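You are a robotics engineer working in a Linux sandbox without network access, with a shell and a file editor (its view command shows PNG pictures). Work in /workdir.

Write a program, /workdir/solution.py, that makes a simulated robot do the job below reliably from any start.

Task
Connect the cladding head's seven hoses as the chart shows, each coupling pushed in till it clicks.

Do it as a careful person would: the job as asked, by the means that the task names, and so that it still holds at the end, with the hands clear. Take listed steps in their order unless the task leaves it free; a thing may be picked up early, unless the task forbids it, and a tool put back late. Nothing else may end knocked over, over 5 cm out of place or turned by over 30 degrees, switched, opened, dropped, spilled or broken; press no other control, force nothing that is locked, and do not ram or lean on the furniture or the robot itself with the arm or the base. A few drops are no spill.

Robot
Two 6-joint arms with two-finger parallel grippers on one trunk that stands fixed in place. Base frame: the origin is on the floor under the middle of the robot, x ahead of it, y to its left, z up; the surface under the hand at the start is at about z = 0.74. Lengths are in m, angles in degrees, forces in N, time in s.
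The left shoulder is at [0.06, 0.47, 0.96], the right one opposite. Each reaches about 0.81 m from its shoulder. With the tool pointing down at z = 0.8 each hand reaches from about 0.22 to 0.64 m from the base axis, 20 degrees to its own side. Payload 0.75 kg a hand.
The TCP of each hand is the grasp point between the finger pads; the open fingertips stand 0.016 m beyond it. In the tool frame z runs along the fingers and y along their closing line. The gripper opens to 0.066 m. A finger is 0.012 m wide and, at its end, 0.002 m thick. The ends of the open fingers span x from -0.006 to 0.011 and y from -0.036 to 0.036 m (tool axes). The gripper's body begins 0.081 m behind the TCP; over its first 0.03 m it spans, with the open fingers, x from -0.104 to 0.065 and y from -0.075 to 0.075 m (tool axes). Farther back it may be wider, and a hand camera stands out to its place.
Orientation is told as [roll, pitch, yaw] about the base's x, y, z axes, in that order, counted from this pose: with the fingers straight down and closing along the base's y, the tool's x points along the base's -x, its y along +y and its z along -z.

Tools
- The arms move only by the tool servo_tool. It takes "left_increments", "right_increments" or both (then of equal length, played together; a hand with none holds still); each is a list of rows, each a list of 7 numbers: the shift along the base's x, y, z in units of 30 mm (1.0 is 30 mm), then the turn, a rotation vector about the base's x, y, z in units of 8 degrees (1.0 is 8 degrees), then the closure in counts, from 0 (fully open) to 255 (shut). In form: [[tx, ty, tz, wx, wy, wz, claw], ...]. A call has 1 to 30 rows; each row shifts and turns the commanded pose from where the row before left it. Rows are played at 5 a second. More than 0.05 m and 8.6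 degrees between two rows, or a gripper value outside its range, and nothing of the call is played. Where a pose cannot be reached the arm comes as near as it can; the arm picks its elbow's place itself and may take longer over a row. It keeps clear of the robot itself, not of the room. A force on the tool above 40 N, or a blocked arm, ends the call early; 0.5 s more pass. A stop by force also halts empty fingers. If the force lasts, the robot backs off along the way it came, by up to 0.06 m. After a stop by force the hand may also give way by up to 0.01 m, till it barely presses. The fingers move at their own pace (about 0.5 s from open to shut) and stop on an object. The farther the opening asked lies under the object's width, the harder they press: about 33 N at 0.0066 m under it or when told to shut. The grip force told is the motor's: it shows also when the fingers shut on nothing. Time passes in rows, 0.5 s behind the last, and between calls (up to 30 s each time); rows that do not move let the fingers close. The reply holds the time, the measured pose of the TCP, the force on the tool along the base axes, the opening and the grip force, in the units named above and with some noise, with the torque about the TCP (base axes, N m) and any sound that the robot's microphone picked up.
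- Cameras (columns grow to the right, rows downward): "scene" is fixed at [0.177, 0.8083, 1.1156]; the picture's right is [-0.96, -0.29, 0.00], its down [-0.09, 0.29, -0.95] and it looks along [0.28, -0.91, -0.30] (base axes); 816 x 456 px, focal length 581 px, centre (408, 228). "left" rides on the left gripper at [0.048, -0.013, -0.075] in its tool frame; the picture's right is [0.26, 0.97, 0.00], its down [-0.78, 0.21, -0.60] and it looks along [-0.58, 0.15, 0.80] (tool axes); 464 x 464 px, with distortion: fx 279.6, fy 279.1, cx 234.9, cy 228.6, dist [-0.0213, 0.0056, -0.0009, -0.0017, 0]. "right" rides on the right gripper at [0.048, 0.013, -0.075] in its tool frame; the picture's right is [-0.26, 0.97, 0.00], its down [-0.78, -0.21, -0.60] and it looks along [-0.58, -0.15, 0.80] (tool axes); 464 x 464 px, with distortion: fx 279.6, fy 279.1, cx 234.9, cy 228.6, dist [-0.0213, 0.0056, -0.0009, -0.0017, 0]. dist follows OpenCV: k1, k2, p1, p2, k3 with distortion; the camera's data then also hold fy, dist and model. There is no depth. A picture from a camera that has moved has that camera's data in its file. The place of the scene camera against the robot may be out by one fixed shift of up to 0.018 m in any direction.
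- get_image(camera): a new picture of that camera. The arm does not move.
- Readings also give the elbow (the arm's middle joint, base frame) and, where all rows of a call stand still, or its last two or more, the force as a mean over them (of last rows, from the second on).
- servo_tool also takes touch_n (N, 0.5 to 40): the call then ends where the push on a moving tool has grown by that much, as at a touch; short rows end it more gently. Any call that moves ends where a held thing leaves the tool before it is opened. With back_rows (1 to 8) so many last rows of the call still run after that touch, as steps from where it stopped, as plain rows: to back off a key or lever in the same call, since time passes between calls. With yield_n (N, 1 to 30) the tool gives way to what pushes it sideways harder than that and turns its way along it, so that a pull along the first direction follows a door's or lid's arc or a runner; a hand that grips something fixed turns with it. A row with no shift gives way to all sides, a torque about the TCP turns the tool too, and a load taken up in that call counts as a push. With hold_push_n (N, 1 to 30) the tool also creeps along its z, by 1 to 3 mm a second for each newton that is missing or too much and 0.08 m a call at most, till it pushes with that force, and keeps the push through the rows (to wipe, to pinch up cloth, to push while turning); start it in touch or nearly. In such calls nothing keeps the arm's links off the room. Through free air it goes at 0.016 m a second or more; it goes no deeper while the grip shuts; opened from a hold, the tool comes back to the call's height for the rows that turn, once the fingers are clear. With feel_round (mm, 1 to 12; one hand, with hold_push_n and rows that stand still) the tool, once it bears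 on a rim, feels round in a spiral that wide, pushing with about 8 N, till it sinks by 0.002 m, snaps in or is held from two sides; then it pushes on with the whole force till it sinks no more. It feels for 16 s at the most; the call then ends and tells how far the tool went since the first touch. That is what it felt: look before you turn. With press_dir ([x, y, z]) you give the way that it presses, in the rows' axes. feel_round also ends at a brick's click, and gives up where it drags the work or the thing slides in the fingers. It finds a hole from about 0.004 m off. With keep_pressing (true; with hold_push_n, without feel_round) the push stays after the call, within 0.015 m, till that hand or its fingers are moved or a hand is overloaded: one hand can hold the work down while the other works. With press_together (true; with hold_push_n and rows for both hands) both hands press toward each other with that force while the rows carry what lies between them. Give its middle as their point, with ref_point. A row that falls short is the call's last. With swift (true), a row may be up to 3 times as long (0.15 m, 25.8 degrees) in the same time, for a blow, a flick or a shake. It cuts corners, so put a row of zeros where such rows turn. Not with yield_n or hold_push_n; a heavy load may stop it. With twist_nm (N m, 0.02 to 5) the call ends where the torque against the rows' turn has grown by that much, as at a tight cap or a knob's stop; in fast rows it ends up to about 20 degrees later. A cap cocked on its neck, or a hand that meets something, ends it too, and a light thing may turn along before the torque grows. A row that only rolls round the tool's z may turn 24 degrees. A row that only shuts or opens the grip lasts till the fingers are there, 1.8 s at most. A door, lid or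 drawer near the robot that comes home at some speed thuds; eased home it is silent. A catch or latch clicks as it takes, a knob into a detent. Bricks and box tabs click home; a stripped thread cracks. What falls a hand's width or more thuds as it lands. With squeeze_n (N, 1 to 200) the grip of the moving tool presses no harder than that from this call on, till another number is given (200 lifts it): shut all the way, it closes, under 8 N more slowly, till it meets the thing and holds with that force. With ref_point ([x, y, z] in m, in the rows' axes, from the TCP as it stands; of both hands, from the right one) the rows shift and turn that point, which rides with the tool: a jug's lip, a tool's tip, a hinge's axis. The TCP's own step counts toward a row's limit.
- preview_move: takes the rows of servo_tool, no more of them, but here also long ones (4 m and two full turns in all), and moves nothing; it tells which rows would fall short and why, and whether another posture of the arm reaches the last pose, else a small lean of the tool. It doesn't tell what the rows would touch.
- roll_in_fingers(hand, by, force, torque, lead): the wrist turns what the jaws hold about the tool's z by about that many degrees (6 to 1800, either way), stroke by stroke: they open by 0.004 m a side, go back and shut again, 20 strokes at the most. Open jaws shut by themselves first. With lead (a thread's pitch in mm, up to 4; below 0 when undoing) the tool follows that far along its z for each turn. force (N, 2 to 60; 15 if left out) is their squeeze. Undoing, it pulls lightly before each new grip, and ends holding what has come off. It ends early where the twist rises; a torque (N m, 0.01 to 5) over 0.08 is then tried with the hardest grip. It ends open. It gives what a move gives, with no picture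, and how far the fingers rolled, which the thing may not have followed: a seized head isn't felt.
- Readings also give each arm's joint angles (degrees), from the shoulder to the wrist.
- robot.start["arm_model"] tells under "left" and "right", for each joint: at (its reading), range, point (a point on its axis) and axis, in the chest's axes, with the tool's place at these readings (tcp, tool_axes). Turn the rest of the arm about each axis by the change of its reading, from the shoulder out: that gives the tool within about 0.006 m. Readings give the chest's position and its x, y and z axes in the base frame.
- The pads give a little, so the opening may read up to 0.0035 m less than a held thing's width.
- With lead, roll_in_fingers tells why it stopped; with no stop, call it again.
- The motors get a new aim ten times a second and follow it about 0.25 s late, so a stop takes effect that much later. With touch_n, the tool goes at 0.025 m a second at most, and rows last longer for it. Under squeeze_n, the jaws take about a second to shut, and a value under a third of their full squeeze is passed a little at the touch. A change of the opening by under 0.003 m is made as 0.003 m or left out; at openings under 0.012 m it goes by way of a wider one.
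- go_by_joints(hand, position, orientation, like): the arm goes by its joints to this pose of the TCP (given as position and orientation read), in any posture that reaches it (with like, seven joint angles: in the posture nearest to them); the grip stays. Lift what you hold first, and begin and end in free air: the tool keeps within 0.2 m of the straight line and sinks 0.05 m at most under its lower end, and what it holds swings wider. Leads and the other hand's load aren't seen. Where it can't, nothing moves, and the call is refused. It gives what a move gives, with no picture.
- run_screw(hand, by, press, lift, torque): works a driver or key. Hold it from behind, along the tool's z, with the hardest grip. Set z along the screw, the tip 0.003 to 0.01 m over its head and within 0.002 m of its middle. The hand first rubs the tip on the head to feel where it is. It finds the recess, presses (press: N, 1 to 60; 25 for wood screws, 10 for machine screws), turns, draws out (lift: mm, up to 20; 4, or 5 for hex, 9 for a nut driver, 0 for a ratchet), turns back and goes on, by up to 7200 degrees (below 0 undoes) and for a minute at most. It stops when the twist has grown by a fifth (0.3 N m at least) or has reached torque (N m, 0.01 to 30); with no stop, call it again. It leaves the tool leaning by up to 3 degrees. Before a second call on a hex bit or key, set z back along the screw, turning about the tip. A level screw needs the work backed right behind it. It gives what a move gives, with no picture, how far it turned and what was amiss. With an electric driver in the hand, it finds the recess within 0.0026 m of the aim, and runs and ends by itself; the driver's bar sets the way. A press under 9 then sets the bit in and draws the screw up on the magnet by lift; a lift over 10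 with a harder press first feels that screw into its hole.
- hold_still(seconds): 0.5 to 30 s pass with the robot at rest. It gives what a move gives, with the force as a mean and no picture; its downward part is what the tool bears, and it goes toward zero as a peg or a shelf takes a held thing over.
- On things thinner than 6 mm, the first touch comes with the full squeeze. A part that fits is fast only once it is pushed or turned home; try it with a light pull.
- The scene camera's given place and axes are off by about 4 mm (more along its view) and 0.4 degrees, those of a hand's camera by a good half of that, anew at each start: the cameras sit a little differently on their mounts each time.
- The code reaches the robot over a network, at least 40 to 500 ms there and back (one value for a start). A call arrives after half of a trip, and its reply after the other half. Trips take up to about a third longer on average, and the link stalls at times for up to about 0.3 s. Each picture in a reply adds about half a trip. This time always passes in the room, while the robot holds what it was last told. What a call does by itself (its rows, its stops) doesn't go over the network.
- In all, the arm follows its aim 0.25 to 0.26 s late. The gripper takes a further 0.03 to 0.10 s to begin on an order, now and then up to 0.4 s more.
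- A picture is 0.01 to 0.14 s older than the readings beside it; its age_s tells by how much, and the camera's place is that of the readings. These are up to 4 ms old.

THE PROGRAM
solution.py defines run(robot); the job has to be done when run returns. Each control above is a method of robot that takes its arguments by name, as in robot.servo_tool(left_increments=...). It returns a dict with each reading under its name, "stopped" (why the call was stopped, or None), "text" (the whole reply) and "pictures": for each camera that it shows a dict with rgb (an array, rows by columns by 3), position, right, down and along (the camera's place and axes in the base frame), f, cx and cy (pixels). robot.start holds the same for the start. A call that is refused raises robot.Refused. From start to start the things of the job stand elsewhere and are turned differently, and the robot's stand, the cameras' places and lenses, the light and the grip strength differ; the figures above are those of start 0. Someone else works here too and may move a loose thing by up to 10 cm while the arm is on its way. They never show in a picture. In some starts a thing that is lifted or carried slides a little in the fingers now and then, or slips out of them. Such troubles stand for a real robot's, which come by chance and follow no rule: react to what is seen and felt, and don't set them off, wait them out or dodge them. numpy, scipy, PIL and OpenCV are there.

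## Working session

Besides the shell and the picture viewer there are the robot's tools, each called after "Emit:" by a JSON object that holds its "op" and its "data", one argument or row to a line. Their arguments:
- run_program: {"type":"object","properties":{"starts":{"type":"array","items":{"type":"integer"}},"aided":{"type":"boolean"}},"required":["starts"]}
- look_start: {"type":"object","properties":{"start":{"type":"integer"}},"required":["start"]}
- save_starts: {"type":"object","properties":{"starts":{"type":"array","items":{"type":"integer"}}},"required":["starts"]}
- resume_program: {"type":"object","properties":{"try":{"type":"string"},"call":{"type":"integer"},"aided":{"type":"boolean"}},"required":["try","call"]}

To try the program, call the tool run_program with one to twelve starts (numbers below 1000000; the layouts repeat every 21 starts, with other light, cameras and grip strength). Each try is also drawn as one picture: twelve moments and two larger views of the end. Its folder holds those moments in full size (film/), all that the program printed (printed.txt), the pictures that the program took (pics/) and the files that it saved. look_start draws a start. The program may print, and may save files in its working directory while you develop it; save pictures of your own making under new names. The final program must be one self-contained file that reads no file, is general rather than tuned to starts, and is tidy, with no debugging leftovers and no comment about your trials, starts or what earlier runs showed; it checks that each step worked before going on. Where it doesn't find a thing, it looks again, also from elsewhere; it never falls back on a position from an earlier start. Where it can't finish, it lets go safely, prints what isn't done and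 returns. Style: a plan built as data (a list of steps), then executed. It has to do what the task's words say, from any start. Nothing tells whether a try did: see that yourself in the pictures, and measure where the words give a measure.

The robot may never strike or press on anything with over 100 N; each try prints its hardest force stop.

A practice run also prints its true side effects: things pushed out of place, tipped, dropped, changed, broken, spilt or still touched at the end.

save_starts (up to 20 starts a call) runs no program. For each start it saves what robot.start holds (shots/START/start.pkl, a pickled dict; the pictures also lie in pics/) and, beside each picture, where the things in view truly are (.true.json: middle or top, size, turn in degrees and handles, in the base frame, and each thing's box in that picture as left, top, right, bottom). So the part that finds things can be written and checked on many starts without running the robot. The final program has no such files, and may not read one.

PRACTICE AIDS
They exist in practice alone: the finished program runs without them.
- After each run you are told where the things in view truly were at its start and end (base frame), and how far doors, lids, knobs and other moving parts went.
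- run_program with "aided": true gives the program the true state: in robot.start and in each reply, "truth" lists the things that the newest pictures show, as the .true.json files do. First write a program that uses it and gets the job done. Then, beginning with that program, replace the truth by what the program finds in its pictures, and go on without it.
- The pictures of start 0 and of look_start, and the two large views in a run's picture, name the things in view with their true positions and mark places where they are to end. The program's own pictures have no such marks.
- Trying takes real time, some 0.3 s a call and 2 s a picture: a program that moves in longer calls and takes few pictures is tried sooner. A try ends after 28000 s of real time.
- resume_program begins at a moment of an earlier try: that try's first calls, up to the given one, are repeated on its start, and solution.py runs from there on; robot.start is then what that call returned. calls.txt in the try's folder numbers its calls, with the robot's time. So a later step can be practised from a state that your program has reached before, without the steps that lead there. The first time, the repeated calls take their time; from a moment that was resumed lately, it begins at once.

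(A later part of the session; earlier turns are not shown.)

```bash
cd /workdir && ls && wc -l parts/*.py && cat build.py devhook.py && cat parts/p00_head.py parts/p10_model.py
```

```text
__pycache__
build.py
dev.py
devhook.py
dv.py
ev.sh
exp6.py
exp7.py
exp8.py
exp9.py
explib.py
mont.py
old
parts
pics
resume.py
runs
shots
sol.py
solution.py
start0
t_b.py
t_blk.py
t_blk2.py
t_c.py
t_c2.py
t_c3.py
t_cal.py
t_ent.py
t_held.py
t_held2.py
t_m.py
t_p.py
t_r.py
t_s.py
t_snap.py
tmp
  121 parts/p00_head.py
  112 parts/p10_model.py
  126 parts/p20_chart.py
  107 parts/p30_ports.py
  203 parts/p40_couplings.py
  116 parts/p45_bench.py
  142 parts/p50_hand.py
   50 parts/p55_grasp.py
  104 parts/p60_cell.py
  372 parts/p70_skills.py
   13 parts/p90_run.py
 1466 total
import glob,textwrap,sys,re
def source(extra='',strip=False):
    s=''.join(open(f).read() for f in sorted(glob.glob('/workdir/parts/p*.py')))
    s=s.replace('@@INK@@','\n'.join(textwrap.wrap(open('/workdir/parts/ink.b64').read(),100)))
    if strip: s=''.join(l for l in s.splitlines(True) if not re.match(r'\s*(note|keep)\(',l))
    return s.rstrip()+'\n'+extra
if __name__=='__main__':
    open('/workdir/sol.py','w').write(source('\n\ndef note(*a): NOTES and print(*a)\nNOTES = False\n'))
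    if len(sys.argv)>1: open('/workdir/solution.py','w').write(source(strip=True) if sys.argv[1]=='final' else source('\n\n'+open(sys.argv[1]).read()))
# ---- development logging (not part of the final program)
import pickle, time, os
np.set_printoptions(precision=4, suppress=True, linewidth=200)
T0 = time.time(); CALLS = [0]; TRUTH = [None]; CLOCK = [0]
def note(*a):
    with open('notes.txt', 'a') as f: print(f'[{CALLS[0]} {CLOCK[0]:.0f}s {time.time()-T0:.0f}r]', *a, file=f)
class Spy:
    def __init__(s, robot): s.robot = robot; s.start = robot.start; s.Refused = robot.Refused
    def __getattr__(s, name):
        def call(**kw):
            r = getattr(s.robot, name)(**kw); CALLS[0] += 1
            if 'clock' in r: CLOCK[0] = r['clock']
            with open('log.pkl', 'ab') as f: pickle.dump((CALLS[0], name, kw, {k: x for k, x in r.items() if k not in ('pictures', 'truth')}), f)
            if r.get('truth'): TRUTH[0] = r['truth']
            extra = [l for l in r['text'].split('\n') if not l.startswith(('left', 'right', 'chest', 'clock', 'taken', 'stops so far'))]
            if extra or r.get('stopped'): note('   >>', r.get('stopped'), extra)
            return r
        return call
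_look = Hand.look
def look(self, *a, **k):
    v = _look(self, *a, **k); os.makedirs('v', exist_ok=True); v.n = CALLS[0]
    d = {k: x for k, x in v.__dict__.items() if k not in ('grey', 'free', 'rgb', 'paints', 'shares')}
    d.update(png=cv2.imencode('.png', v.rgb[..., ::-1])[1], truth=TRUTH[0], width=self.width, opening=self.opening)
    pickle.dump(d, open(f'v/{CALLS[0]:04d}.pkl', 'wb')); return v
Hand.look = look
def keep(cell):
    pickle.dump(dict(errors={h: m.errors for h, m in cell.models.items()}, row=cell.row, letters=cell.letters,
                     free={h: k.open_free.astype(np.uint8) for h, k in cell.hands.items()}, start={k: v for k, v in cell.hands['left'].robot.start.items()}), open('cal.pkl', 'wb'))
"""Connects the cladding head's seven hoses as the chart shows."""
import base64
import contextlib
import itertools
import zlib
from dataclasses import dataclass, field

import cv2
import numpy as np
from scipy import ndimage
from scipy.optimize import least_squares, linear_sum_assignment
from scipy.spatial.transform import Rotation

TABLE_Z = 0.74
HANDS = ("left", "right")
SIDE = {"left": 1.0, "right": -1.0}
UP = np.array([0.0, 0.0, 1.0])
TOOL_DOWN = np.diag([-1.0, 1.0, -1.0])


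class Trouble(Exception):
    """A step did not work."""


# ---------------------------------------------------------------- geometry

def unit(v):
    v = np.asarray(v, float)
    return v / np.maximum(np.linalg.norm(v, axis=-1, keepdims=True), 1e-12)


def turn(v):
    """The rotation matrix of a rotation vector."""
    return cv2.Rodrigues(np.asarray(v, float))[0]


def turn_of(R):
    """The rotation vector of a rotation matrix."""
    return Rotation.from_matrix(R).as_rotvec()


def heading(yaw):
    return np.array([np.cos(yaw), np.sin(yaw), 0.0])


def yaw_of(v):
    return float(np.arctan2(v[1], v[0]))


def wrap(angle):
    return (angle + np.pi) % (2 * np.pi) - np.pi


def hand_axes(yaw, pitch, roll=0.0):
    """Tool axes with the fingers leaning ahead by pitch and rolled about the heading."""
    return turn(UP * yaw) @ turn([roll, 0, 0]) @ turn([0, -pitch, 0]) @ TOOL_DOWN


def sample(image, uv, outside=0.0):
    """Bilinear look-up of an image at pixel places of any shape."""
    flat = np.nan_to_num(uv.reshape(-1, 2), nan=-9.0).astype(np.float32)
    width = 1024
    flat = np.vstack([flat, np.zeros((-len(flat) % width, 2), np.float32)])
    values = cv2.remap(image, flat.reshape(-1, width, 2), None, cv2.INTER_LINEAR,
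                       borderValue=(outside,) * 4)
    values = values.reshape((-1,) + image.shape[2:])[:uv.size // 2]
    return values.reshape(uv.shape[:-1] + image.shape[2:])


def peak(score):
    """Column, row and height of the highest point of a score map, between pixels."""
    _, best, _, (x, y) = cv2.minMaxLoc(score)
    if not (0 < x < score.shape[1] - 1 and 0 < y < score.shape[0] - 1):
        return x, y, -1.0

    def vertex(a, b):
        return 0.5 * (a - b) / min(a - 2 * best + b, -1e-9)
    return (x + vertex(score[y, x - 1], score[y, x + 1]),
            y + vertex(score[y - 1, x], score[y + 1, x]), best)


def camera_pose(picture):
    axes = np.array([picture["right"], picture["down"], picture["along"]], float).T
    return np.array(picture["position"], float), Rotation.from_matrix(axes).as_matrix()


class View:
    """A hand camera's picture with its lens and its place in the base frame."""

    def __init__(self, picture, hand, joints):
        self.hand, self.joints = hand, joints
        self.rgb = np.ascontiguousarray(picture["rgb"])
        self.grey = cv2.cvtColor(self.rgb, cv2.COLOR_RGB2GRAY).astype(np.float32)
        self.told = self.p, self.R = camera_pose(picture)
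        self.K = np.array([[picture["f"], 0, picture["cx"]],
                           [0, picture.get("fy", picture["f"]), picture["cy"]], [0, 0, 1.0]])
        self.dist = np.array(picture.get("dist", [0.0] * 5), float)
        self.free = np.ones(self.grey.shape, np.float32)
        self.paints = self.shares = None

    def project(self, points, pose=None):
        p, R = pose or (self.p, self.R)
        c = (np.asarray(points, float) - p) @ R
        depth = np.maximum(c[..., 2], 1e-4)
        x, y = np.clip(c[..., 0] / depth, -2, 2), np.clip(c[..., 1] / depth, -2, 2)
        k1, k2, p1, p2, k3 = self.dist
        r = x * x + y * y
        gain = 1 + r * (k1 + r * (k2 + r * k3))
        u = x * gain + 2 * p1 * x * y + p2 * (r + 2 * x * x)
        v = y * gain + p1 * (r + 2 * y * y) + 2 * p2 * x * y
        return np.stack([self.K[0, 0] * u + self.K[0, 2], self.K[1, 1] * v + self.K[1, 2]], -1)

    def rays(self, uv):
        flat = cv2.undistortPoints(np.asarray(uv, float).reshape(-1, 1, 2), self.K, self.dist)
        return unit(np.c_[flat.reshape(-1, 2), np.ones(len(flat))]) @ self.R.T

    def at_height(self, uv, z):
        rays = self.rays(uv)
        return self.p + rays * ((z - self.p[2]) / np.minimum(rays[:, 2], -1e-3))[:, None]


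# ---------------------------------------------------------------- the arm's model

JOINTS = [0, 1, 3, 4, 5, 6]
# Joint offsets, the camera's shift and turn on its mount, and the joints' give per N m.
ERROR_MEAN = np.r_[np.zeros(12), np.radians([0.0, 0.04, 0.28, 0.12])]
ERROR_SPREAD = np.r_[np.radians([0.8, 0.5, 0.5, 2.0, 2.0, 2.5]), [0.0025] * 3,
                     np.radians([0.3] * 3), np.radians([0.02, 0.04, 0.1, 0.1])]


class ArmModel:
    """Kinematics of one arm, and how its true poses differ from those that are read."""

    def __init__(self, start, hand):
        model, chest = start["arm_model"][hand], np.array(start["chest position"])
        self.q0 = np.radians(model["at"])[JOINTS]
        self.points = np.array(model["point"])[JOINTS] + chest
        self.axes = unit(np.array(model["axis"])[JOINTS])
        self.limits = np.radians(model["range"])[JOINTS]
        self.p0 = np.array(model["tcp"]) + chest
        self.R0 = Rotation.from_matrix(np.array(model["tool_axes"]).T).as_matrix()
        p, R = camera_pose(start["pictures"][hand])
        self.mount = self.R0.T @ (p - self.p0), self.R0.T @ R
        self.errors = ERROR_MEAN.copy()

    def chain(self, q):
        """The tool's pose, and a point on each joint's axis with that axis."""
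        R, t = np.eye(3), np.zeros(3)
        points, axes = np.empty((6, 3)), np.empty((6, 3))
        for i in range(6):
            points[i], axes[i] = R @ self.points[i] + t, R @ self.axes[i]
            R = R @ turn(self.axes[i] * (q[i] - self.q0[i]))
            t = points[i] - R @ self.points[i]
        return R @ self.p0 + t, R @ self.R0, points, axes

    def solve(self, p, R, q):
        """Joint angles near q for a pose, or None."""
        for _ in range(40):
            at, axes_now, points, axes = self.chain(q)
            miss = np.r_[p - at, 0.2 * cv2.Rodrigues(R @ axes_now.T)[0].ravel()]
            if np.linalg.norm(miss) < 5e-5:
                return q
            J = np.vstack([np.cross(axes, at - points).T, 0.2 * axes.T])
            step = J.T @ np.linalg.solve(J @ J.T + 2e-6 * np.eye(6), miss)
            step *= min(1.0, 0.4 / np.abs(step).max())
            q = np.clip(q + step, self.limits[:, 0], self.limits[:, 1])
        return None

    def seed(self, p, R):
        """Joint angles with the elbow up and the wrist bent forward that come near a pose, or None."""
        shoulder, elbow, wrist = self.points[[1, 2, 4]]
        upper, fore = np.linalg.norm(elbow - shoulder), np.linalg.norm(wrist - elbow)

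        def angles(span):
            length = np.linalg.norm(span)
            lift = np.arccos(np.clip((upper ** 2 + length ** 2 - fore ** 2) / (2 * upper * length), -1, 1))
            bend = np.arccos(np.clip((length ** 2 - upper ** 2 - fore ** 2) / (2 * upper * fore), -1, 1))
            return np.array([yaw_of(span) * self.axes[0, 2], -lift - np.arcsin(span[2] / length), bend])
        span = p + R @ self.R0.T @ (wrist - self.p0) - shoulder
        if not 0.12 < np.linalg.norm(span) < upper + fore:
            return None
        q = np.r_[self.q0[:3] + angles(span) - angles(wrist - shoulder), 0.0, 0.0, 0.0]
        q[0] = wrap(q[0])
        _, straight, _, axes = self.chain(q)
        forearm, bending = unit(axes[3]), np.cross(axes[4], straight[:, 2])
        aside = R[:, 2] - forearm * (R[:, 2] @ forearm)
        q[3] = np.arctan2(np.cross(bending, aside) @ forearm, bending @ aside)
        q[4] = np.arccos(np.clip(R[:, 2] @ straight[:, 2], -1, 1))
        _, bent, _, axes = self.chain(q)
        q[5] = turn_of(R @ bent.T) @ axes[5]
        return q

    def weight_torques(self, q):
        _, R, points, axes = self.chain(q)
        links = [(1, 0.8, (points[1] + points[2]) / 2), (2, 0.8, (points[2] + points[4]) / 2),
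                 (5, 1.0, points[4] + 0.09 * R[:, 2] - 0.015 * R[:, 0])]
        torques = np.zeros(6)
        for last, mass, centre in links:
            levers = np.cross(centre - points, -9.8 * mass * UP)
            torques[:last + 1] += (axes * levers).sum(1)[:last + 1]
        return torques

    def offsets(self, torques, errors):
        return errors[:6] + np.r_[0, errors[12:], 0] * torques

    def true_tool(self, q):
        """Where the tool is when its joints read q."""
        return self.chain(q + self.offsets(self.weight_torques(q), self.errors))[:2]

    def refined(self, q, p, R):
        """Joint readings with the digits that the tool's pose adds to them."""
        fine = self.solve(p, R, q)
        return q if fine is None else fine

    def camera_on(self, p, R, errors):
        return p + R @ (self.mount[0] + errors[6:9]), R @ turn(errors[9:12]) @ self.mount[1]

    def place(self, view):
        """Gives a view the true poses of its tool and its camera."""
        view.tool = self.true_tool(view.joints)
        view.p, view.R = self.camera_on(*view.tool, self.errors)
        return view

    def view(self, picture, hand, q):
        p, R = camera_pose(picture)
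        R = R @ self.mount[1].T
        return self.place(View(picture, hand, self.refined(q, p - R @ self.mount[0], R)))

    def jacobian(self, q):
        at, _, points, axes = self.chain(q)
        return np.vstack([np.cross(axes, at - points).T, axes.T])
```

```bash
cd /workdir && cat parts/p20_chart.py parts/p30_ports.py
```

```text
# ---------------------------------------------------------------- the chart

# The chart's print at one pixel a millimetre. It is the landmark by which the arms are gauged.
CHART_INK = """
@@INK@@
"""
CHART = 1 - np.unpackbits(np.frombuffer(zlib.decompress(base64.b64decode(CHART_INK)), np.uint8)
                          ).reshape(240, 420).astype(np.float32)
CHART_TILT = np.radians(30)
CHART_TOP_Z = 1.005
CHART_LETTERS = "BDAC"  # as they stand in CHART, from the top


def letter_cell(row):
    return slice(63 + 30 * row, 85 + 30 * row), slice(362, 388)


def chart_frame(place):
    """Top left corner and axes (right, down, into the sheet) of a chart at x, y, yaw."""
    right = heading(place[2] - np.pi / 2)
    down = -heading(place[2]) * np.sin(CHART_TILT) - UP * np.cos(CHART_TILT)
    return np.array([place[0], place[1], CHART_TOP_Z]), np.c_[right, down, np.cross(right, down)]


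def on_sheet(pixels):
    pixels = np.asarray(pixels, float)
    return np.concatenate([(pixels + 0.5) / 1000, np.zeros(pixels.shape[:-1] + (1,))], -1)


def flat_chart(view, pose):
    """The chart as a camera sees it from a pose in the chart's own frame, laid flat."""
    grid = np.stack(np.meshgrid(np.arange(420), np.arange(240)), -1)
    uv = view.project(on_sheet(grid), pose)
    paper = cv2.morphologyEx(view.grey, cv2.MORPH_CLOSE, np.ones((11, 11)))
    seen = cv2.erode(paper, np.ones((3, 3))) > 0.5 * np.percentile(view.grey, 90)
    return sample(view.grey, uv), sample(seen.astype(np.float32), uv) > 0.99


class ChartFinder:
    """Tells from where a picture shows the chart."""

    def __init__(self):
        self.sift = cv2.SIFT_create()
        self.soft = cv2.GaussianBlur(CHART, (0, 0), 0.9)
        self.keys, self.descriptors = self.sift.detectAndCompute((60 + 160 * self.soft).astype(np.uint8), None)
        corners = cv2.goodFeaturesToTrack(self.soft, 130, 0.1, 16, blockSize=11).reshape(-1, 2)
        self.patches = [(x, y) for x, y in corners.astype(int) if 16 <= x < 404 and 16 <= y < 224]

    def rough_pose(self, view):
        """Matches the print with the picture, laid flat on a plane that leans like the chart."""
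        corner, axes = chart_frame([0.82, 0.65, 0.0])
        corner = corner - 0.15 * axes[:, 1]
        grid = np.stack(np.meshgrid(np.arange(1000), np.arange(520)), -1)
        uv = view.project(corner + on_sheet(grid) @ axes.T, view.told)
        flat = sample(view.grey, uv) * 220 / np.percentile(view.grey, 90)
        keys, descriptors = self.sift.detectAndCompute(np.clip(flat, 0, 255).astype(np.uint8), None)
        if len(keys) < 12:
            return None
        pairs = [m for near in cv2.BFMatcher().knnMatch(descriptors, self.descriptors, k=4) for m in near
                 if m.distance < min(330, 1.25 * near[0].distance)
                 and abs(wrap(np.radians(keys[m.queryIdx].angle - self.keys[m.trainIdx].angle))) < 0.5]
        if len(pairs) < 12:
            return None
        printed = np.array([self.keys[m.trainIdx].pt for m in pairs])
        shown = np.array([keys[m.queryIdx].pt for m in pairs])
        warp, inliers = cv2.findHomography(printed, shown, cv2.USAC_DEFAULT, 3.0, maxIters=20000)
        if warp is None or len(np.unique(printed[inliers.ravel() > 0].round(), axis=0)) < 12:
            return None
        good = inliers.ravel() > 0
        found, r, t = cv2.solvePnP(on_sheet(printed[good]), sample(uv.astype(np.float32), shown[good]),
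                                   view.K, view.dist)
        return (-turn(r).T @ t.ravel(), turn(r).T) if found else None

    def matches(self, view, pose, reach):
        flat, seen = flat_chart(view, pose)
        points, shown = [], []
        for x, y in self.patches:
            window = slice(y - 11 - reach, y + 12 + reach), slice(x - 11 - reach, x + 12 + reach)
            if seen[window].all():
                dx, dy, score = peak(cv2.matchTemplate(
                    flat[window], self.soft[y - 11:y + 12, x - 11:x + 12], cv2.TM_CCOEFF_NORMED))
                if score > 0.72:
                    points.append((x, y))
                    shown.append((x + dx - reach, y + dy - reach))
        if len(points) < 10:
            return None
        return on_sheet(points), view.project(on_sheet(shown), pose)

    def sighting(self, view, pose=None):
        """The camera's pose in the chart's frame with its covariance, or None."""
        pose = pose or self.rough_pose(view)
        for reach in (5, 3, 2):
            found = pose and self.matches(view, pose, reach)
            if not found:
                return None
            points, uv = found

            def moved(x, pose=pose):
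                return pose[0] + x[:3], turn(x[3:]) @ pose[1]
            fit = least_squares(lambda x: (view.project(points, moved(x)) - uv).ravel(), np.zeros(6),
                                loss="cauchy", f_scale=0.3)
            pose = moved(fit.x)
        if np.median(np.abs(fit.fun)) > 0.25:
            return None
        noise = np.linalg.inv(fit.jac.T @ fit.jac / 0.2 ** 2 + np.eye(6))
        return pose, noise + np.diag([0.0003] * 3 + [np.radians(0.05)] * 3) ** 2


def read_letters(sightings):
    """The head's ports that the chart gives for splitter ports 1 to 4, or None."""
    soft = cv2.GaussianBlur(CHART, (0, 0), 0.9)
    scores = np.zeros((4, 4))
    for view, pose, _ in sightings:
        flat, seen = flat_chart(view, pose)
        for row, letter in itertools.product(range(4), repeat=2):
            rows, columns = letter_cell(row)
            cell = slice(rows.start - 2, rows.stop + 2), slice(columns.start - 3, columns.stop + 3)
            if seen[cell].all():
                match = cv2.matchTemplate(flat[cell], soft[letter_cell(letter)], cv2.TM_CCOEFF_NORMED)
                scores[row, letter] = max(scores[row, letter], match.max())
    rows, letters = linear_sum_assignment(-scores)
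    if np.sort(scores[rows, letters])[1] < 0.8:
        return None
    return [CHART_LETTERS[i] for i in letters]


# ---------------------------------------------------------------- the row of ports

PORT_Z = 0.7775
PORT_NAMES = ["1", "2", "3", "4", "A", "B", "C", "D", "IN", "OUT", "GAS", "COLD", "WARM", "ARGON"]
PORT_OFFSETS = np.arange(14) * 0.038 + np.repeat([0.0, 0.054, 0.108], [4, 7, 3])
HOLE = cv2.GaussianBlur((np.hypot(*np.mgrid[-12:13, -12:13]) > 6.8).astype(np.float32), (0, 0), 1.2)
HOLE_PIXEL = 0.0005


def port_places(row):
    """The mouths of the ports in a row whose first one is at x, y and whose bores run along yaw."""
    return np.array([row[0], row[1], PORT_Z]) + PORT_OFFSETS[:, None] * heading(row[2] - np.pi / 2)


def face_grid(centre, yaw, half_width, half_height):
    across, down = np.meshgrid(np.arange(-half_width, half_width + 1), np.arange(-half_height, half_height + 1))
    return centre + HOLE_PIXEL * (across[..., None] * heading(yaw - np.pi / 2) - down[..., None] * UP)


def hole_scores(view, grid):
    """How much each place of a grid on the blocks' front looks like an empty port."""
    uv = view.project(grid)
    seen = cv2.erode((sample(view.free, uv) > 0.99).astype(np.uint8), np.ones(HOLE.shape))[12:-12, 12:-12]
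    return cv2.matchTemplate(sample(view.grey, uv), HOLE, cv2.TM_CCOEFF_NORMED) * seen


def find_hole(view, centre, yaw, reach):
    """The pixel of an empty port within reach of where it should be, or None."""
    n = int(reach / HOLE_PIXEL)
    x, y, score = peak(hole_scores(view, face_grid(centre, yaw, n + 12, n + 12)))
    if score < 0.75:
        return None
    return view.project(centre + HOLE_PIXEL * ((x - n) * heading(yaw - np.pi / 2) - (y - n) * UP))


def find_row(views):
    """The row of ports that most sights of a hole agree with, and how many ports were seen."""
    origins, rays = [], []
    grid = face_grid(np.array([0.55, 0.0, PORT_Z]), 0.0, 1200, 120)
    for view in views:
        scores = hole_scores(view, grid)
        tops = (scores > 0.75) & (scores == cv2.dilate(scores, np.ones((15, 15))))
        for spot in grid[12:-12, 12:-12][tops]:
            if np.linalg.norm(spot - view.p) < 0.4:
                origins.append(view.p)
                rays.append(unit(spot - view.p))
    if len(rays) < 6:
        return None, 0
    origins, rays = np.array(origins), np.array(rays)
    spots = origins + rays * ((PORT_Z - origins[:, 2]) / np.minimum(rays[:, 2], -0.05))[:, None]
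    best = (0, 0, None)
    for yaw in np.radians(np.arange(-12, 12.1, 0.5)):
        firsts = (spots[:, None] - PORT_OFFSETS[:, None] * heading(yaw - np.pi / 2)).reshape(-1, 3)
        apart = firsts[:, None] - firsts
        near = (np.abs(apart @ heading(yaw)) < 0.006) & (np.abs(apart @ heading(yaw + np.pi / 2)) < 0.005)
        per_port = near.reshape(len(firsts), -1, 14).sum(1)
        votes = np.sqrt(per_port).sum(1)
        i = votes.argmax()
        if votes[i] > best[0]:
            best = (votes[i], np.count_nonzero(per_port[i]), np.r_[firsts[near[i]].mean(0)[:2], yaw])
    return best[2], best[1]


def gauge(models, sightings, row=None, holes=()):
    """Fits the arms' errors and the places of the chart and the ports to what was seen.

    sightings holds (view, pose in the chart's frame, covariance), holes (view, port, pixel).
    Returns the chart's place, the row of ports and how badly each sighting and hole fits."""
    views = {id(item[0]): item[0] for item in (*sightings, *holes)}
    torques = {key: models[view.hand].weight_torques(view.joints) for key, view in views.items()}
    weights = [np.linalg.inv(np.linalg.cholesky(covariance)) for _, _, covariance in sightings]
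    guesses = []
    for view, (p, R), _ in sightings:
        axes = view.told[1] @ R.T
        guesses.append([*(view.told[0] - axes @ p)[:2], yaw_of(axes[:, 2])])

    def errors_of(x, hand):
        return ERROR_MEAN + ERROR_SPREAD * x[6:].reshape(2, -1)[HANDS.index(hand)]

    def misfits(x):
        cameras = {}
        for key, view in views.items():
            model, errors = models[view.hand], errors_of(x, view.hand)
            tool = model.chain(view.joints + model.offsets(torques[key], errors))
            cameras[key] = model.camera_on(*tool[:2], errors)
        (corner, axes), ports = chart_frame(x[:3]), port_places(x[3:6])
        rows = []
        for (view, (p, R), _), weight in zip(sightings, weights):
            at, looks = cameras[id(view)]
            rows.append(weight @ np.r_[(at - corner) @ axes - p, cv2.Rodrigues(axes.T @ looks @ R.T)[0].ravel()])
        return rows + [(view.project(ports[port], cameras[id(view)]) - uv) / 0.6 for view, port, uv in holes]

    first = np.r_[np.median(guesses, 0), np.zeros(3) if row is None else row]
    x = np.r_[first, np.zeros(2 * len(ERROR_MEAN))]
    trust = np.ones(len(sightings) + len(holes))

    def weighted(x):
        return np.concatenate([rows * t for rows, t in zip(misfits(x), trust)] + [x[:6] - first, x[6:]])
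    for _ in range(4):
        x = least_squares(weighted, x, max_nfev=4, x_scale="jac").x
        badness = np.array([np.sqrt(np.mean(rows ** 2)) for rows in misfits(x)])
        trust = 1 / np.sqrt(1 + (badness / max(2.0, 1.5 * np.median(badness))) ** 4)
    for hand in HANDS:
        models[hand].errors = errors_of(x, hand)
    return x[:3], x[3:6], badness
```

```bash
cd /workdir && cat parts/p40_couplings.py parts/p45_bench.py
```

```text
# ---------------------------------------------------------------- the couplings

COLOURS = ("white", "red", "green", "blue")
# A coupling's parts, from its tip backward, and the height of its axis when it lies on the bench.
NIPPLE_END, BODY_END, FERRULE_END = 0.014, 0.042, 0.0485
NIPPLE_RADIUS, BODY_RADIUS = 0.0034, 0.0072
LYING_Z = 0.7472


def paints(view):
    """Maps of how brass, white, red, green and blue each pixel is, with the bench's grey as 1."""
    if view.paints is None:
        rgb = view.rgb.astype(np.float32)
        x, y = np.mgrid[0.24:0.53:0.004, -0.55:0.55:0.004]
        uv = view.project(np.stack([x, y, np.full_like(x, TABLE_Z)], -1))
        seen = sample(rgb, uv)[sample(view.free, uv) > 0.99]
        seen = seen if len(seen) > 100 else rgb[:140].reshape(-1, 3)
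        seen = seen[seen.sum(1) > 0.3 * np.percentile(seen.sum(1), 90)]
        cast = np.median(seen / np.maximum(seen.mean(1, keepdims=True), 1), 0)
        r, g, b = np.moveaxis(rgb / (cast * np.median(seen.mean(1))), -1, 0)
        brass = np.minimum(r, g) - b
        view.paints = {"brass": brass, "white": np.minimum(np.minimum(r, g), b),
                       "red": r - g - 0.7 * np.maximum(brass, 0), "green": g - np.maximum(r, b),
                       "blue": b - np.maximum(r, g), "light": np.maximum(np.maximum(r, g), b)}
    return view.paints


def shares(view):
    """Maps of how surely each pixel belongs to a nipple or to a hose of each colour."""
    if view.shares is None:
        maps = paints(view)
        light = maps["light"] + 0.1
        found = {name: np.clip((maps[name] / light - low) / (high - low), 0, 1) for name, low, high in
                 (("brass", 0.1, 0.3), ("red", 0.15, 0.4), ("green", 0.1, 0.3), ("blue", 0.12, 0.35))}
        small = cv2.resize(maps["white"], None, fx=0.25, fy=0.25, interpolation=cv2.INTER_AREA)
        bench = ndimage.percentile_filter(np.where(view.free[2::4, 2::4] > 0, small, 1.0), 45, size=21)
        bench = cv2.resize(np.clip(bench, 0.6, 1.2), maps["white"].shape[::-1])
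        found["white"] = np.clip((maps["white"] / bench - 1.1) / 0.25, 0, 1)
        view.shares = {name: (share * view.free).astype(np.float32) for name, share in found.items()}
    return view.shares


@dataclass(eq=False)
class Coupling:
    colour: str
    tip: np.ndarray
    axis: np.ndarray
    score: float = 0.0

    def at(self, behind):
        return self.tip - np.multiply.outer(behind, self.axis)

    def gap(self, other):
        """How far another coupling is from lying in this one's place."""
        return np.linalg.norm(self.at([0.007, 0.04]) - other.at([0.007, 0.04]), axis=1).max()

    def in_tool(self, p, R):
        return Coupling(self.colour, (self.tip - p) @ R, self.axis @ R, self.score)

    def in_base(self, p, R):
        return Coupling(self.colour, p + R @ self.tip, R @ self.axis, self.score)


def spot_couplings(view, x_range=(0.15, 0.57)):
    """The couplings in one picture, taken to lie on the bench."""
    maps = shares(view)
    spots = np.argwhere(maps["brass"] > 0.6)[:, ::-1].astype(float)
    if not len(spots):
        return []
    spots = view.at_height(spots, LYING_Z)
    spots = spots[(spots[:, 0] > x_range[0]) & (spots[:, 0] < x_range[1]) & (np.linalg.norm(spots - view.p, axis=1) < 0.55)]
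    spots = spots[np.unique(np.round(spots[:, :2] / 0.0015), axis=0, return_index=True)[1]]
    if not len(spots):
        return []
    yaws = np.radians(np.arange(0, 360, 7.5))
    ahead, aside = np.array([heading(yaw) for yaw in yaws]), np.array([heading(yaw + np.pi / 2) for yaw in yaws])

    def mean(name, behind, across):
        s, t = (grid.ravel() / 1000 for grid in np.meshgrid(behind, across))
        points = spots[:, None, None] + (0.006 - s)[:, None] * ahead[:, None] + t[:, None] * aside[:, None]
        return sample(maps[name], view.project(points)).mean(-1)
    nipple = mean("brass", [2, 5, 8], [-1.5, 1.5]) - 0.5 * mean("brass", [-4, 17], [0]) - 0.5 * mean("brass", [4], [-5.5, 5.5])
    bodies = np.array([mean(name, [18, 24, 30, 36], [-5, 0, 5]) - 0.5 * mean(name, [20, 28, 36], [-10, 10]) for name in COLOURS])
    scores = np.sqrt(np.clip(nipple, 0, 1) * np.clip(bodies.max(0), 0, 1) ** 2) ** (2 / 3)
    found = []
    while scores.max() > 0.45:
        i, k = np.unravel_index(scores.argmax(), scores.shape)
        new = Coupling(COLOURS[bodies[:, i, k].argmax()], spots[i] + 0.006 * ahead[k], ahead[k], scores[i, k])
        found.append(new)
        offset = spots - spots[i]
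        scores[(np.abs(offset @ ahead[k]) < 0.012) & (np.abs(offset @ aside[k]) < 0.0055)] = 0
        scores[np.linalg.norm(spots[:, None] - 0.022 * ahead - new.at(0.028), axis=-1) < 0.009] = 0
    return found


def outline(tip, axis, eye):
    """Points on a coupling's outline as seen from eye, the way outward at each, and which are the nipple's."""
    back = eye - (tip - 0.02 * axis)
    toward = unit(back - axis * (back @ axis))
    side = np.cross(axis, toward)
    points, outward, brass = [], [], []

    def flank(stations, radius, nipple):
        for s, way in itertools.product(stations, (side, -side)):
            points.append(tip - s * axis + radius * way)
            outward.append(way)
            brass.append(nipple)

    def rim(s, radius, end, angles, nipple):
        face = (eye - tip + s * axis) @ axis * end
        for angle in np.radians(angles):
            points.append(tip - s * axis + radius * (np.sin(angle) * side - np.sign(face) * np.cos(angle) * toward))
            outward.append(end * np.cos(angle) * axis + np.sin(angle) * abs(face) / np.linalg.norm(back) * side * abs(back @ toward) / np.linalg.norm(back))
            brass.append(nipple)
    hidden = np.clip(-(back @ axis) / (back @ toward) * 0.004, 0, 0.008)
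    flank(np.linspace(0.0015, NIPPLE_END - 0.003 - hidden, 4), PROFILE[0], True)
    rim(0.0, PROFILE[1], 1, [-45, -22, 0, 22, 45], True)
    flank([0.018, 0.022, 0.026], PROFILE[2], False)
    flank([0.031, 0.035, 0.039], PROFILE[3], False)
    rim(PROFILE[4], PROFILE[5], 1, [-50, -25, 0, 25, 50], False)
    rim(PROFILE[6], PROFILE[7], -1, [-58, -48, 48, 58], False)
    return np.array(points), unit(outward), np.array(brass)


PROFILE = np.array([0.0031, 0.0023, 0.0073, 0.007, 0.014, 0.0064, 0.0415, 0.0066])


def edges(view, coupling, reach):
    """The edges in a picture next to a coupling's outline: pixel, way outward, and how clear each is."""
    points, outward, brass = outline(coupling.tip, coupling.axis, view.p)
    uv = view.project(points)
    normals = unit(view.project(points + 1e-4 * outward) - uv)
    span = max(2.5, reach * view.K[0, 0] / np.linalg.norm(coupling.tip - view.p))
    steps = np.arange(-np.ceil(span) - 1, np.ceil(span) + 1.1, 0.5)
    lines = uv[:, None] + steps[:, None] * normals[:, None]
    maps = paints(view)
    values = np.where(brass[:, None], sample(maps["brass"], lines), sample(maps[coupling.colour], lines))
    falls = -ndimage.gaussian_filter1d(values, 1.5, axis=1, order=1, mode="nearest") * 2
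    best = np.clip((falls * np.exp(-0.7 * (steps / span) ** 2)).argmax(1), 1, len(steps) - 2)
    before, top, after = (falls[np.arange(len(uv)), best + k] for k in (-1, 0, 1))
    offsets = steps[best] + 0.5 * np.clip(0.5 * (before - after) / np.minimum(before - 2 * top + after, -1e-6), -1, 1)
    free = sample(view.free, lines[:, ::3]).min(1) > 0.99
    return uv + offsets[:, None] * normals, normals, np.clip(top / 0.08 - 0.25, 0, 1) * free, free


def fit_coupling(views, guess, prior, reaches=(0.004, 0.003, 0.002, 0.0012)):
    """Fits a coupling's outline to pictures. prior(tip, axis) gives misfits that hold it where they tell little."""
    coupling = Coupling(guess.colour, guess.tip, guess.axis)
    for reach in reaches:
        found = [edges(view, coupling, reach) for view in views]
        side = unit(np.cross(UP, coupling.axis))
        ways = np.array([side, np.cross(coupling.axis, side)])

        def moved(x):
            axis = unit(coupling.axis + x[3:] @ ways / 25)
            return coupling.tip + x[:3] / 1000 + 0.02 * (axis - coupling.axis), axis

        def misses(x):
            return [((view.project(outline(*moved(x), view.p)[0]) - uv) * normals).sum(1)
                    for view, (uv, normals, _, _) in zip(views, found)]

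        def misfits(x):
            return np.r_[np.concatenate(misses(x)), prior(*moved(x))]
        start = misfits(np.zeros(5))
        J = np.array([(misfits(0.05 * step) - start) / 0.05 for step in np.eye(5)]).T
        clear = np.concatenate([item[2] for item in found])
        x, slack = np.zeros(5), max(0.6, 500 * reach)
        for _ in range(6):
            left = (start + J @ x)[:len(clear)]
            weights = np.r_[clear / (1 + (left / slack) ** 2) ** 2, np.ones(len(start) - len(clear))]
            x = -np.linalg.solve(J.T * weights @ J + 0.02 * np.eye(5), J.T * weights @ start)
        coupling = Coupling(guess.colour, *moved(x))
    seen = np.concatenate([item[3] for item in found])
    coupling.score = float((clear * (np.abs(left) < 1.3)).sum() / max(seen.sum(), 0.6 * len(found[0][3])))
    return coupling


def lying(tip, axis):
    """How far a pose is from lying flat on the bench."""
    return np.array([(tip[2] - 0.028 * axis[2] - LYING_Z) / 0.0015, axis[2] / 0.04])


def track(view, held, touching=None):
    """Where a coupling now is in the fingers that took it as held. touching is a plane that its tip bears on."""
    normal = np.cross(held.axis, [0, 1, 0])

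    def prior(tip, axis):
        now = Coupling(held.colour, tip, axis).in_tool(*view.tool)
        slide = now.at(0.03) - held.at(0.03)
        return np.array([slide @ held.axis / 0.003, slide @ normal / (0.003 if touching else 0.001), slide[1] / 0.0001,
                         (now.axis - held.axis)[1] / 0.004, now.axis @ normal / 0.1,
                         (tip - touching[0]) @ touching[1] / 0.0005 if touching else 0.0])
    best = None
    for pivot, slide in itertools.product((0, 0.25, -0.25, 0.5, -0.5), (0, 0.006, -0.006, 0.012)):
        axis = turn([0, pivot, 0]) @ held.axis
        guess = Coupling(held.colour, held.at(0.03 - slide) + 0.03 * axis, axis)
        found = fit_coupling([view], guess.in_base(*view.tool), prior)
        best = found if best is None or found.score > best.score + 0.03 else best
        if best.score > 0.8 * held.score:
            break
    return best.in_tool(*view.tool)


# ---------------------------------------------------------------- the hoses on the bench

MAP_PIXEL = 0.0015
MAP_CORNER = np.array([0.14, -0.72])
HOSE_STEP, HOSE_STEPS = 0.005, 79
HOME_DEPTH = 0.013
UNTRACED = 40.0


def map_at(chart, points):
    return sample(chart, (points[..., 1::-1] - MAP_CORNER[::-1]) / MAP_PIXEL)


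class Bench:
    """A map of the hoses and the loose couplings, from pictures taken above them."""

    def __init__(self, views):
        x, y = MAP_CORNER[:, None, None] + MAP_PIXEL * np.mgrid[:266, :960]
        grid = np.stack([x, y, np.full_like(x, TABLE_Z + 0.004)], -1)
        sums, total, sights = dict.fromkeys(COLOURS, 0.0), 1e-6, []
        for view in views:
            uv = view.project(grid)
            weight = (sample(view.free, uv) > 0.99) * (0.3 / np.linalg.norm(grid - view.p, axis=-1)) ** 14
            total = total + weight
            for colour in COLOURS:
                sums[colour] = sums[colour] + weight * sample(shares(view)[colour], uv)
            sights += [(found, view) for found in spot_couplings(view)]
        self.maps = {}
        for colour in COLOURS:
            share = (sums[colour] / total).astype(np.float32)
            wide = cv2.morphologyEx(share, cv2.MORPH_OPEN, np.ones((19, 19)))
            self.maps[colour] = cv2.GaussianBlur(share - wide, (0, 0), 0.9)
        fitted = []
        for found, view in sorted(sights, key=lambda sight: np.linalg.norm(sight[0].tip - sight[1].p) - sight[0].score):
            if all(found.gap(known) > 0.011 for known in fitted):
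                found = fit_coupling([view], found, lying, reaches=(0.003, 0.002))
                fitted += [found] if found.score > 0.3 else []
        self.loose, self.ways = [], {}
        for found in sorted(fitted, key=lambda found: -found.score):
            if all(found.gap(known) > 0.008 and np.linalg.norm(found.at(0.007) - known.at(0.007)) > 0.005
                   for known in self.loose):
                self.loose.append(found)

    def of_colour(self, colour):
        return [coupling for coupling in self.loose if coupling.colour == colour]

    def clutter(self, points):
        return sum(map_at(chart, points) for chart in self.maps.values())

    def follow(self, coupling):
        """The likely ways of a coupling's hose: for each step their places, headings, costs and forerunners."""
        if coupling in self.ways:
            return self.ways[coupling]
        places, yaws = coupling.at([FERRULE_END])[:, :2], np.array([yaw_of(-coupling.axis)])
        bends, costs = np.zeros(1), np.zeros(1)
        choices, steps = np.radians([-24, -16, -9, -4, 0, 4, 9, 16, 24]), []
        for _ in range(HOSE_STEPS + 3):
            parents = np.repeat(np.arange(len(yaws)), len(choices))
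            bend = np.tile(choices, len(yaws))
            yaws = yaws[parents] + bend
            places = places[parents] + HOSE_STEP * np.c_[np.cos(yaws), np.sin(yaws)]
            costs = (costs[parents] + 1 - np.minimum(map_at(self.maps[coupling.colour], places) / 0.8, 1)
                     + 3 * bend ** 2 + 8 * (bend - bends[parents]) ** 2)
            order = np.argsort(costs)
            cells = np.round(np.c_[places / 0.0025, yaws / 0.15][order]).astype(np.int64) @ [1 << 24, 1 << 12, 1]
            kept = order[np.sort(np.unique(cells, return_index=True)[1])[:1200]]
            places, yaws, bends, costs = places[kept], yaws[kept], bend[kept], costs[kept]
            steps.append((places, yaws, costs, parents[kept]))
        self.ways[coupling] = steps
        return steps

    def way(self, coupling, other):
        """How ill the best way from a coupling fits a hose that ends at another, and its last step."""
        raised = other.tip[2] > TABLE_Z + 0.025
        short, play = (8, 0.008) if raised else (0, 0.003)
        end, best = other.at(FERRULE_END + HOSE_STEP * short)[:2], (UNTRACED, None, None)
        for step in range(HOSE_STEPS - short - 8, HOSE_STEPS - short + 3):
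            places, yaws, costs, _ = self.follow(coupling)[step]
            costs = (costs + (np.linalg.norm(places - end, axis=1) / play) ** 2
                     + (wrap(yaws - yaw_of(other.axis)) / 0.3) ** 2 + ((step + 1.5 + short - HOSE_STEPS) / 2) ** 2)
            if costs.min() < best[0]:
                best = costs.min(), step, costs.argmin()
        return best

    def path(self, coupling, ends=()):
        """The places along a coupling's hose, as far as it can be followed."""
        others = [other for other in (*self.of_colour(coupling.colour), *ends) if other is not coupling]
        _, step, index = min([(UNTRACED, 55, 0)] + [self.way(coupling, other) for other in others],
                             key=lambda way: way[0])
        path = []
        for places, _, _, parents in self.follow(coupling)[step::-1]:
            path.append(places[index])
            index = parents[index]
        return np.array(path[::-1])

    def curl(self, coupling):
        """1 if a coupling's hose bends round to its left, -1 if to its right."""
        yaws = np.unwrap([yaw_of(step) for step in np.diff(self.path(coupling)[:56], axis=0)])
        return 1 if yaws[-1] < yaws[0] else -1

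    def mates(self, plugged):
        """How ill each loose coupling fits as a plugged one's other end, with the rest paired off."""
        loose = self.of_colour(plugged.colour)
        pairs = {frozenset(pair): min(self.way(*pair)[0], self.way(*pair[::-1])[0])
                 for pair in itertools.combinations(loose, 2)}

        def paired(rest):
            if len(rest) < 2:
                return len(rest) * UNTRACED / 2
            return min(UNTRACED / 2 + paired(rest[1:]),
                       *(pairs[frozenset((rest[0], other))] + paired([c for c in rest[1:] if c is not other])
                         for other in rest[1:]))
        return {coupling: self.way(coupling, plugged)[0] + paired([c for c in loose if c is not coupling])
                for coupling in loose}
```

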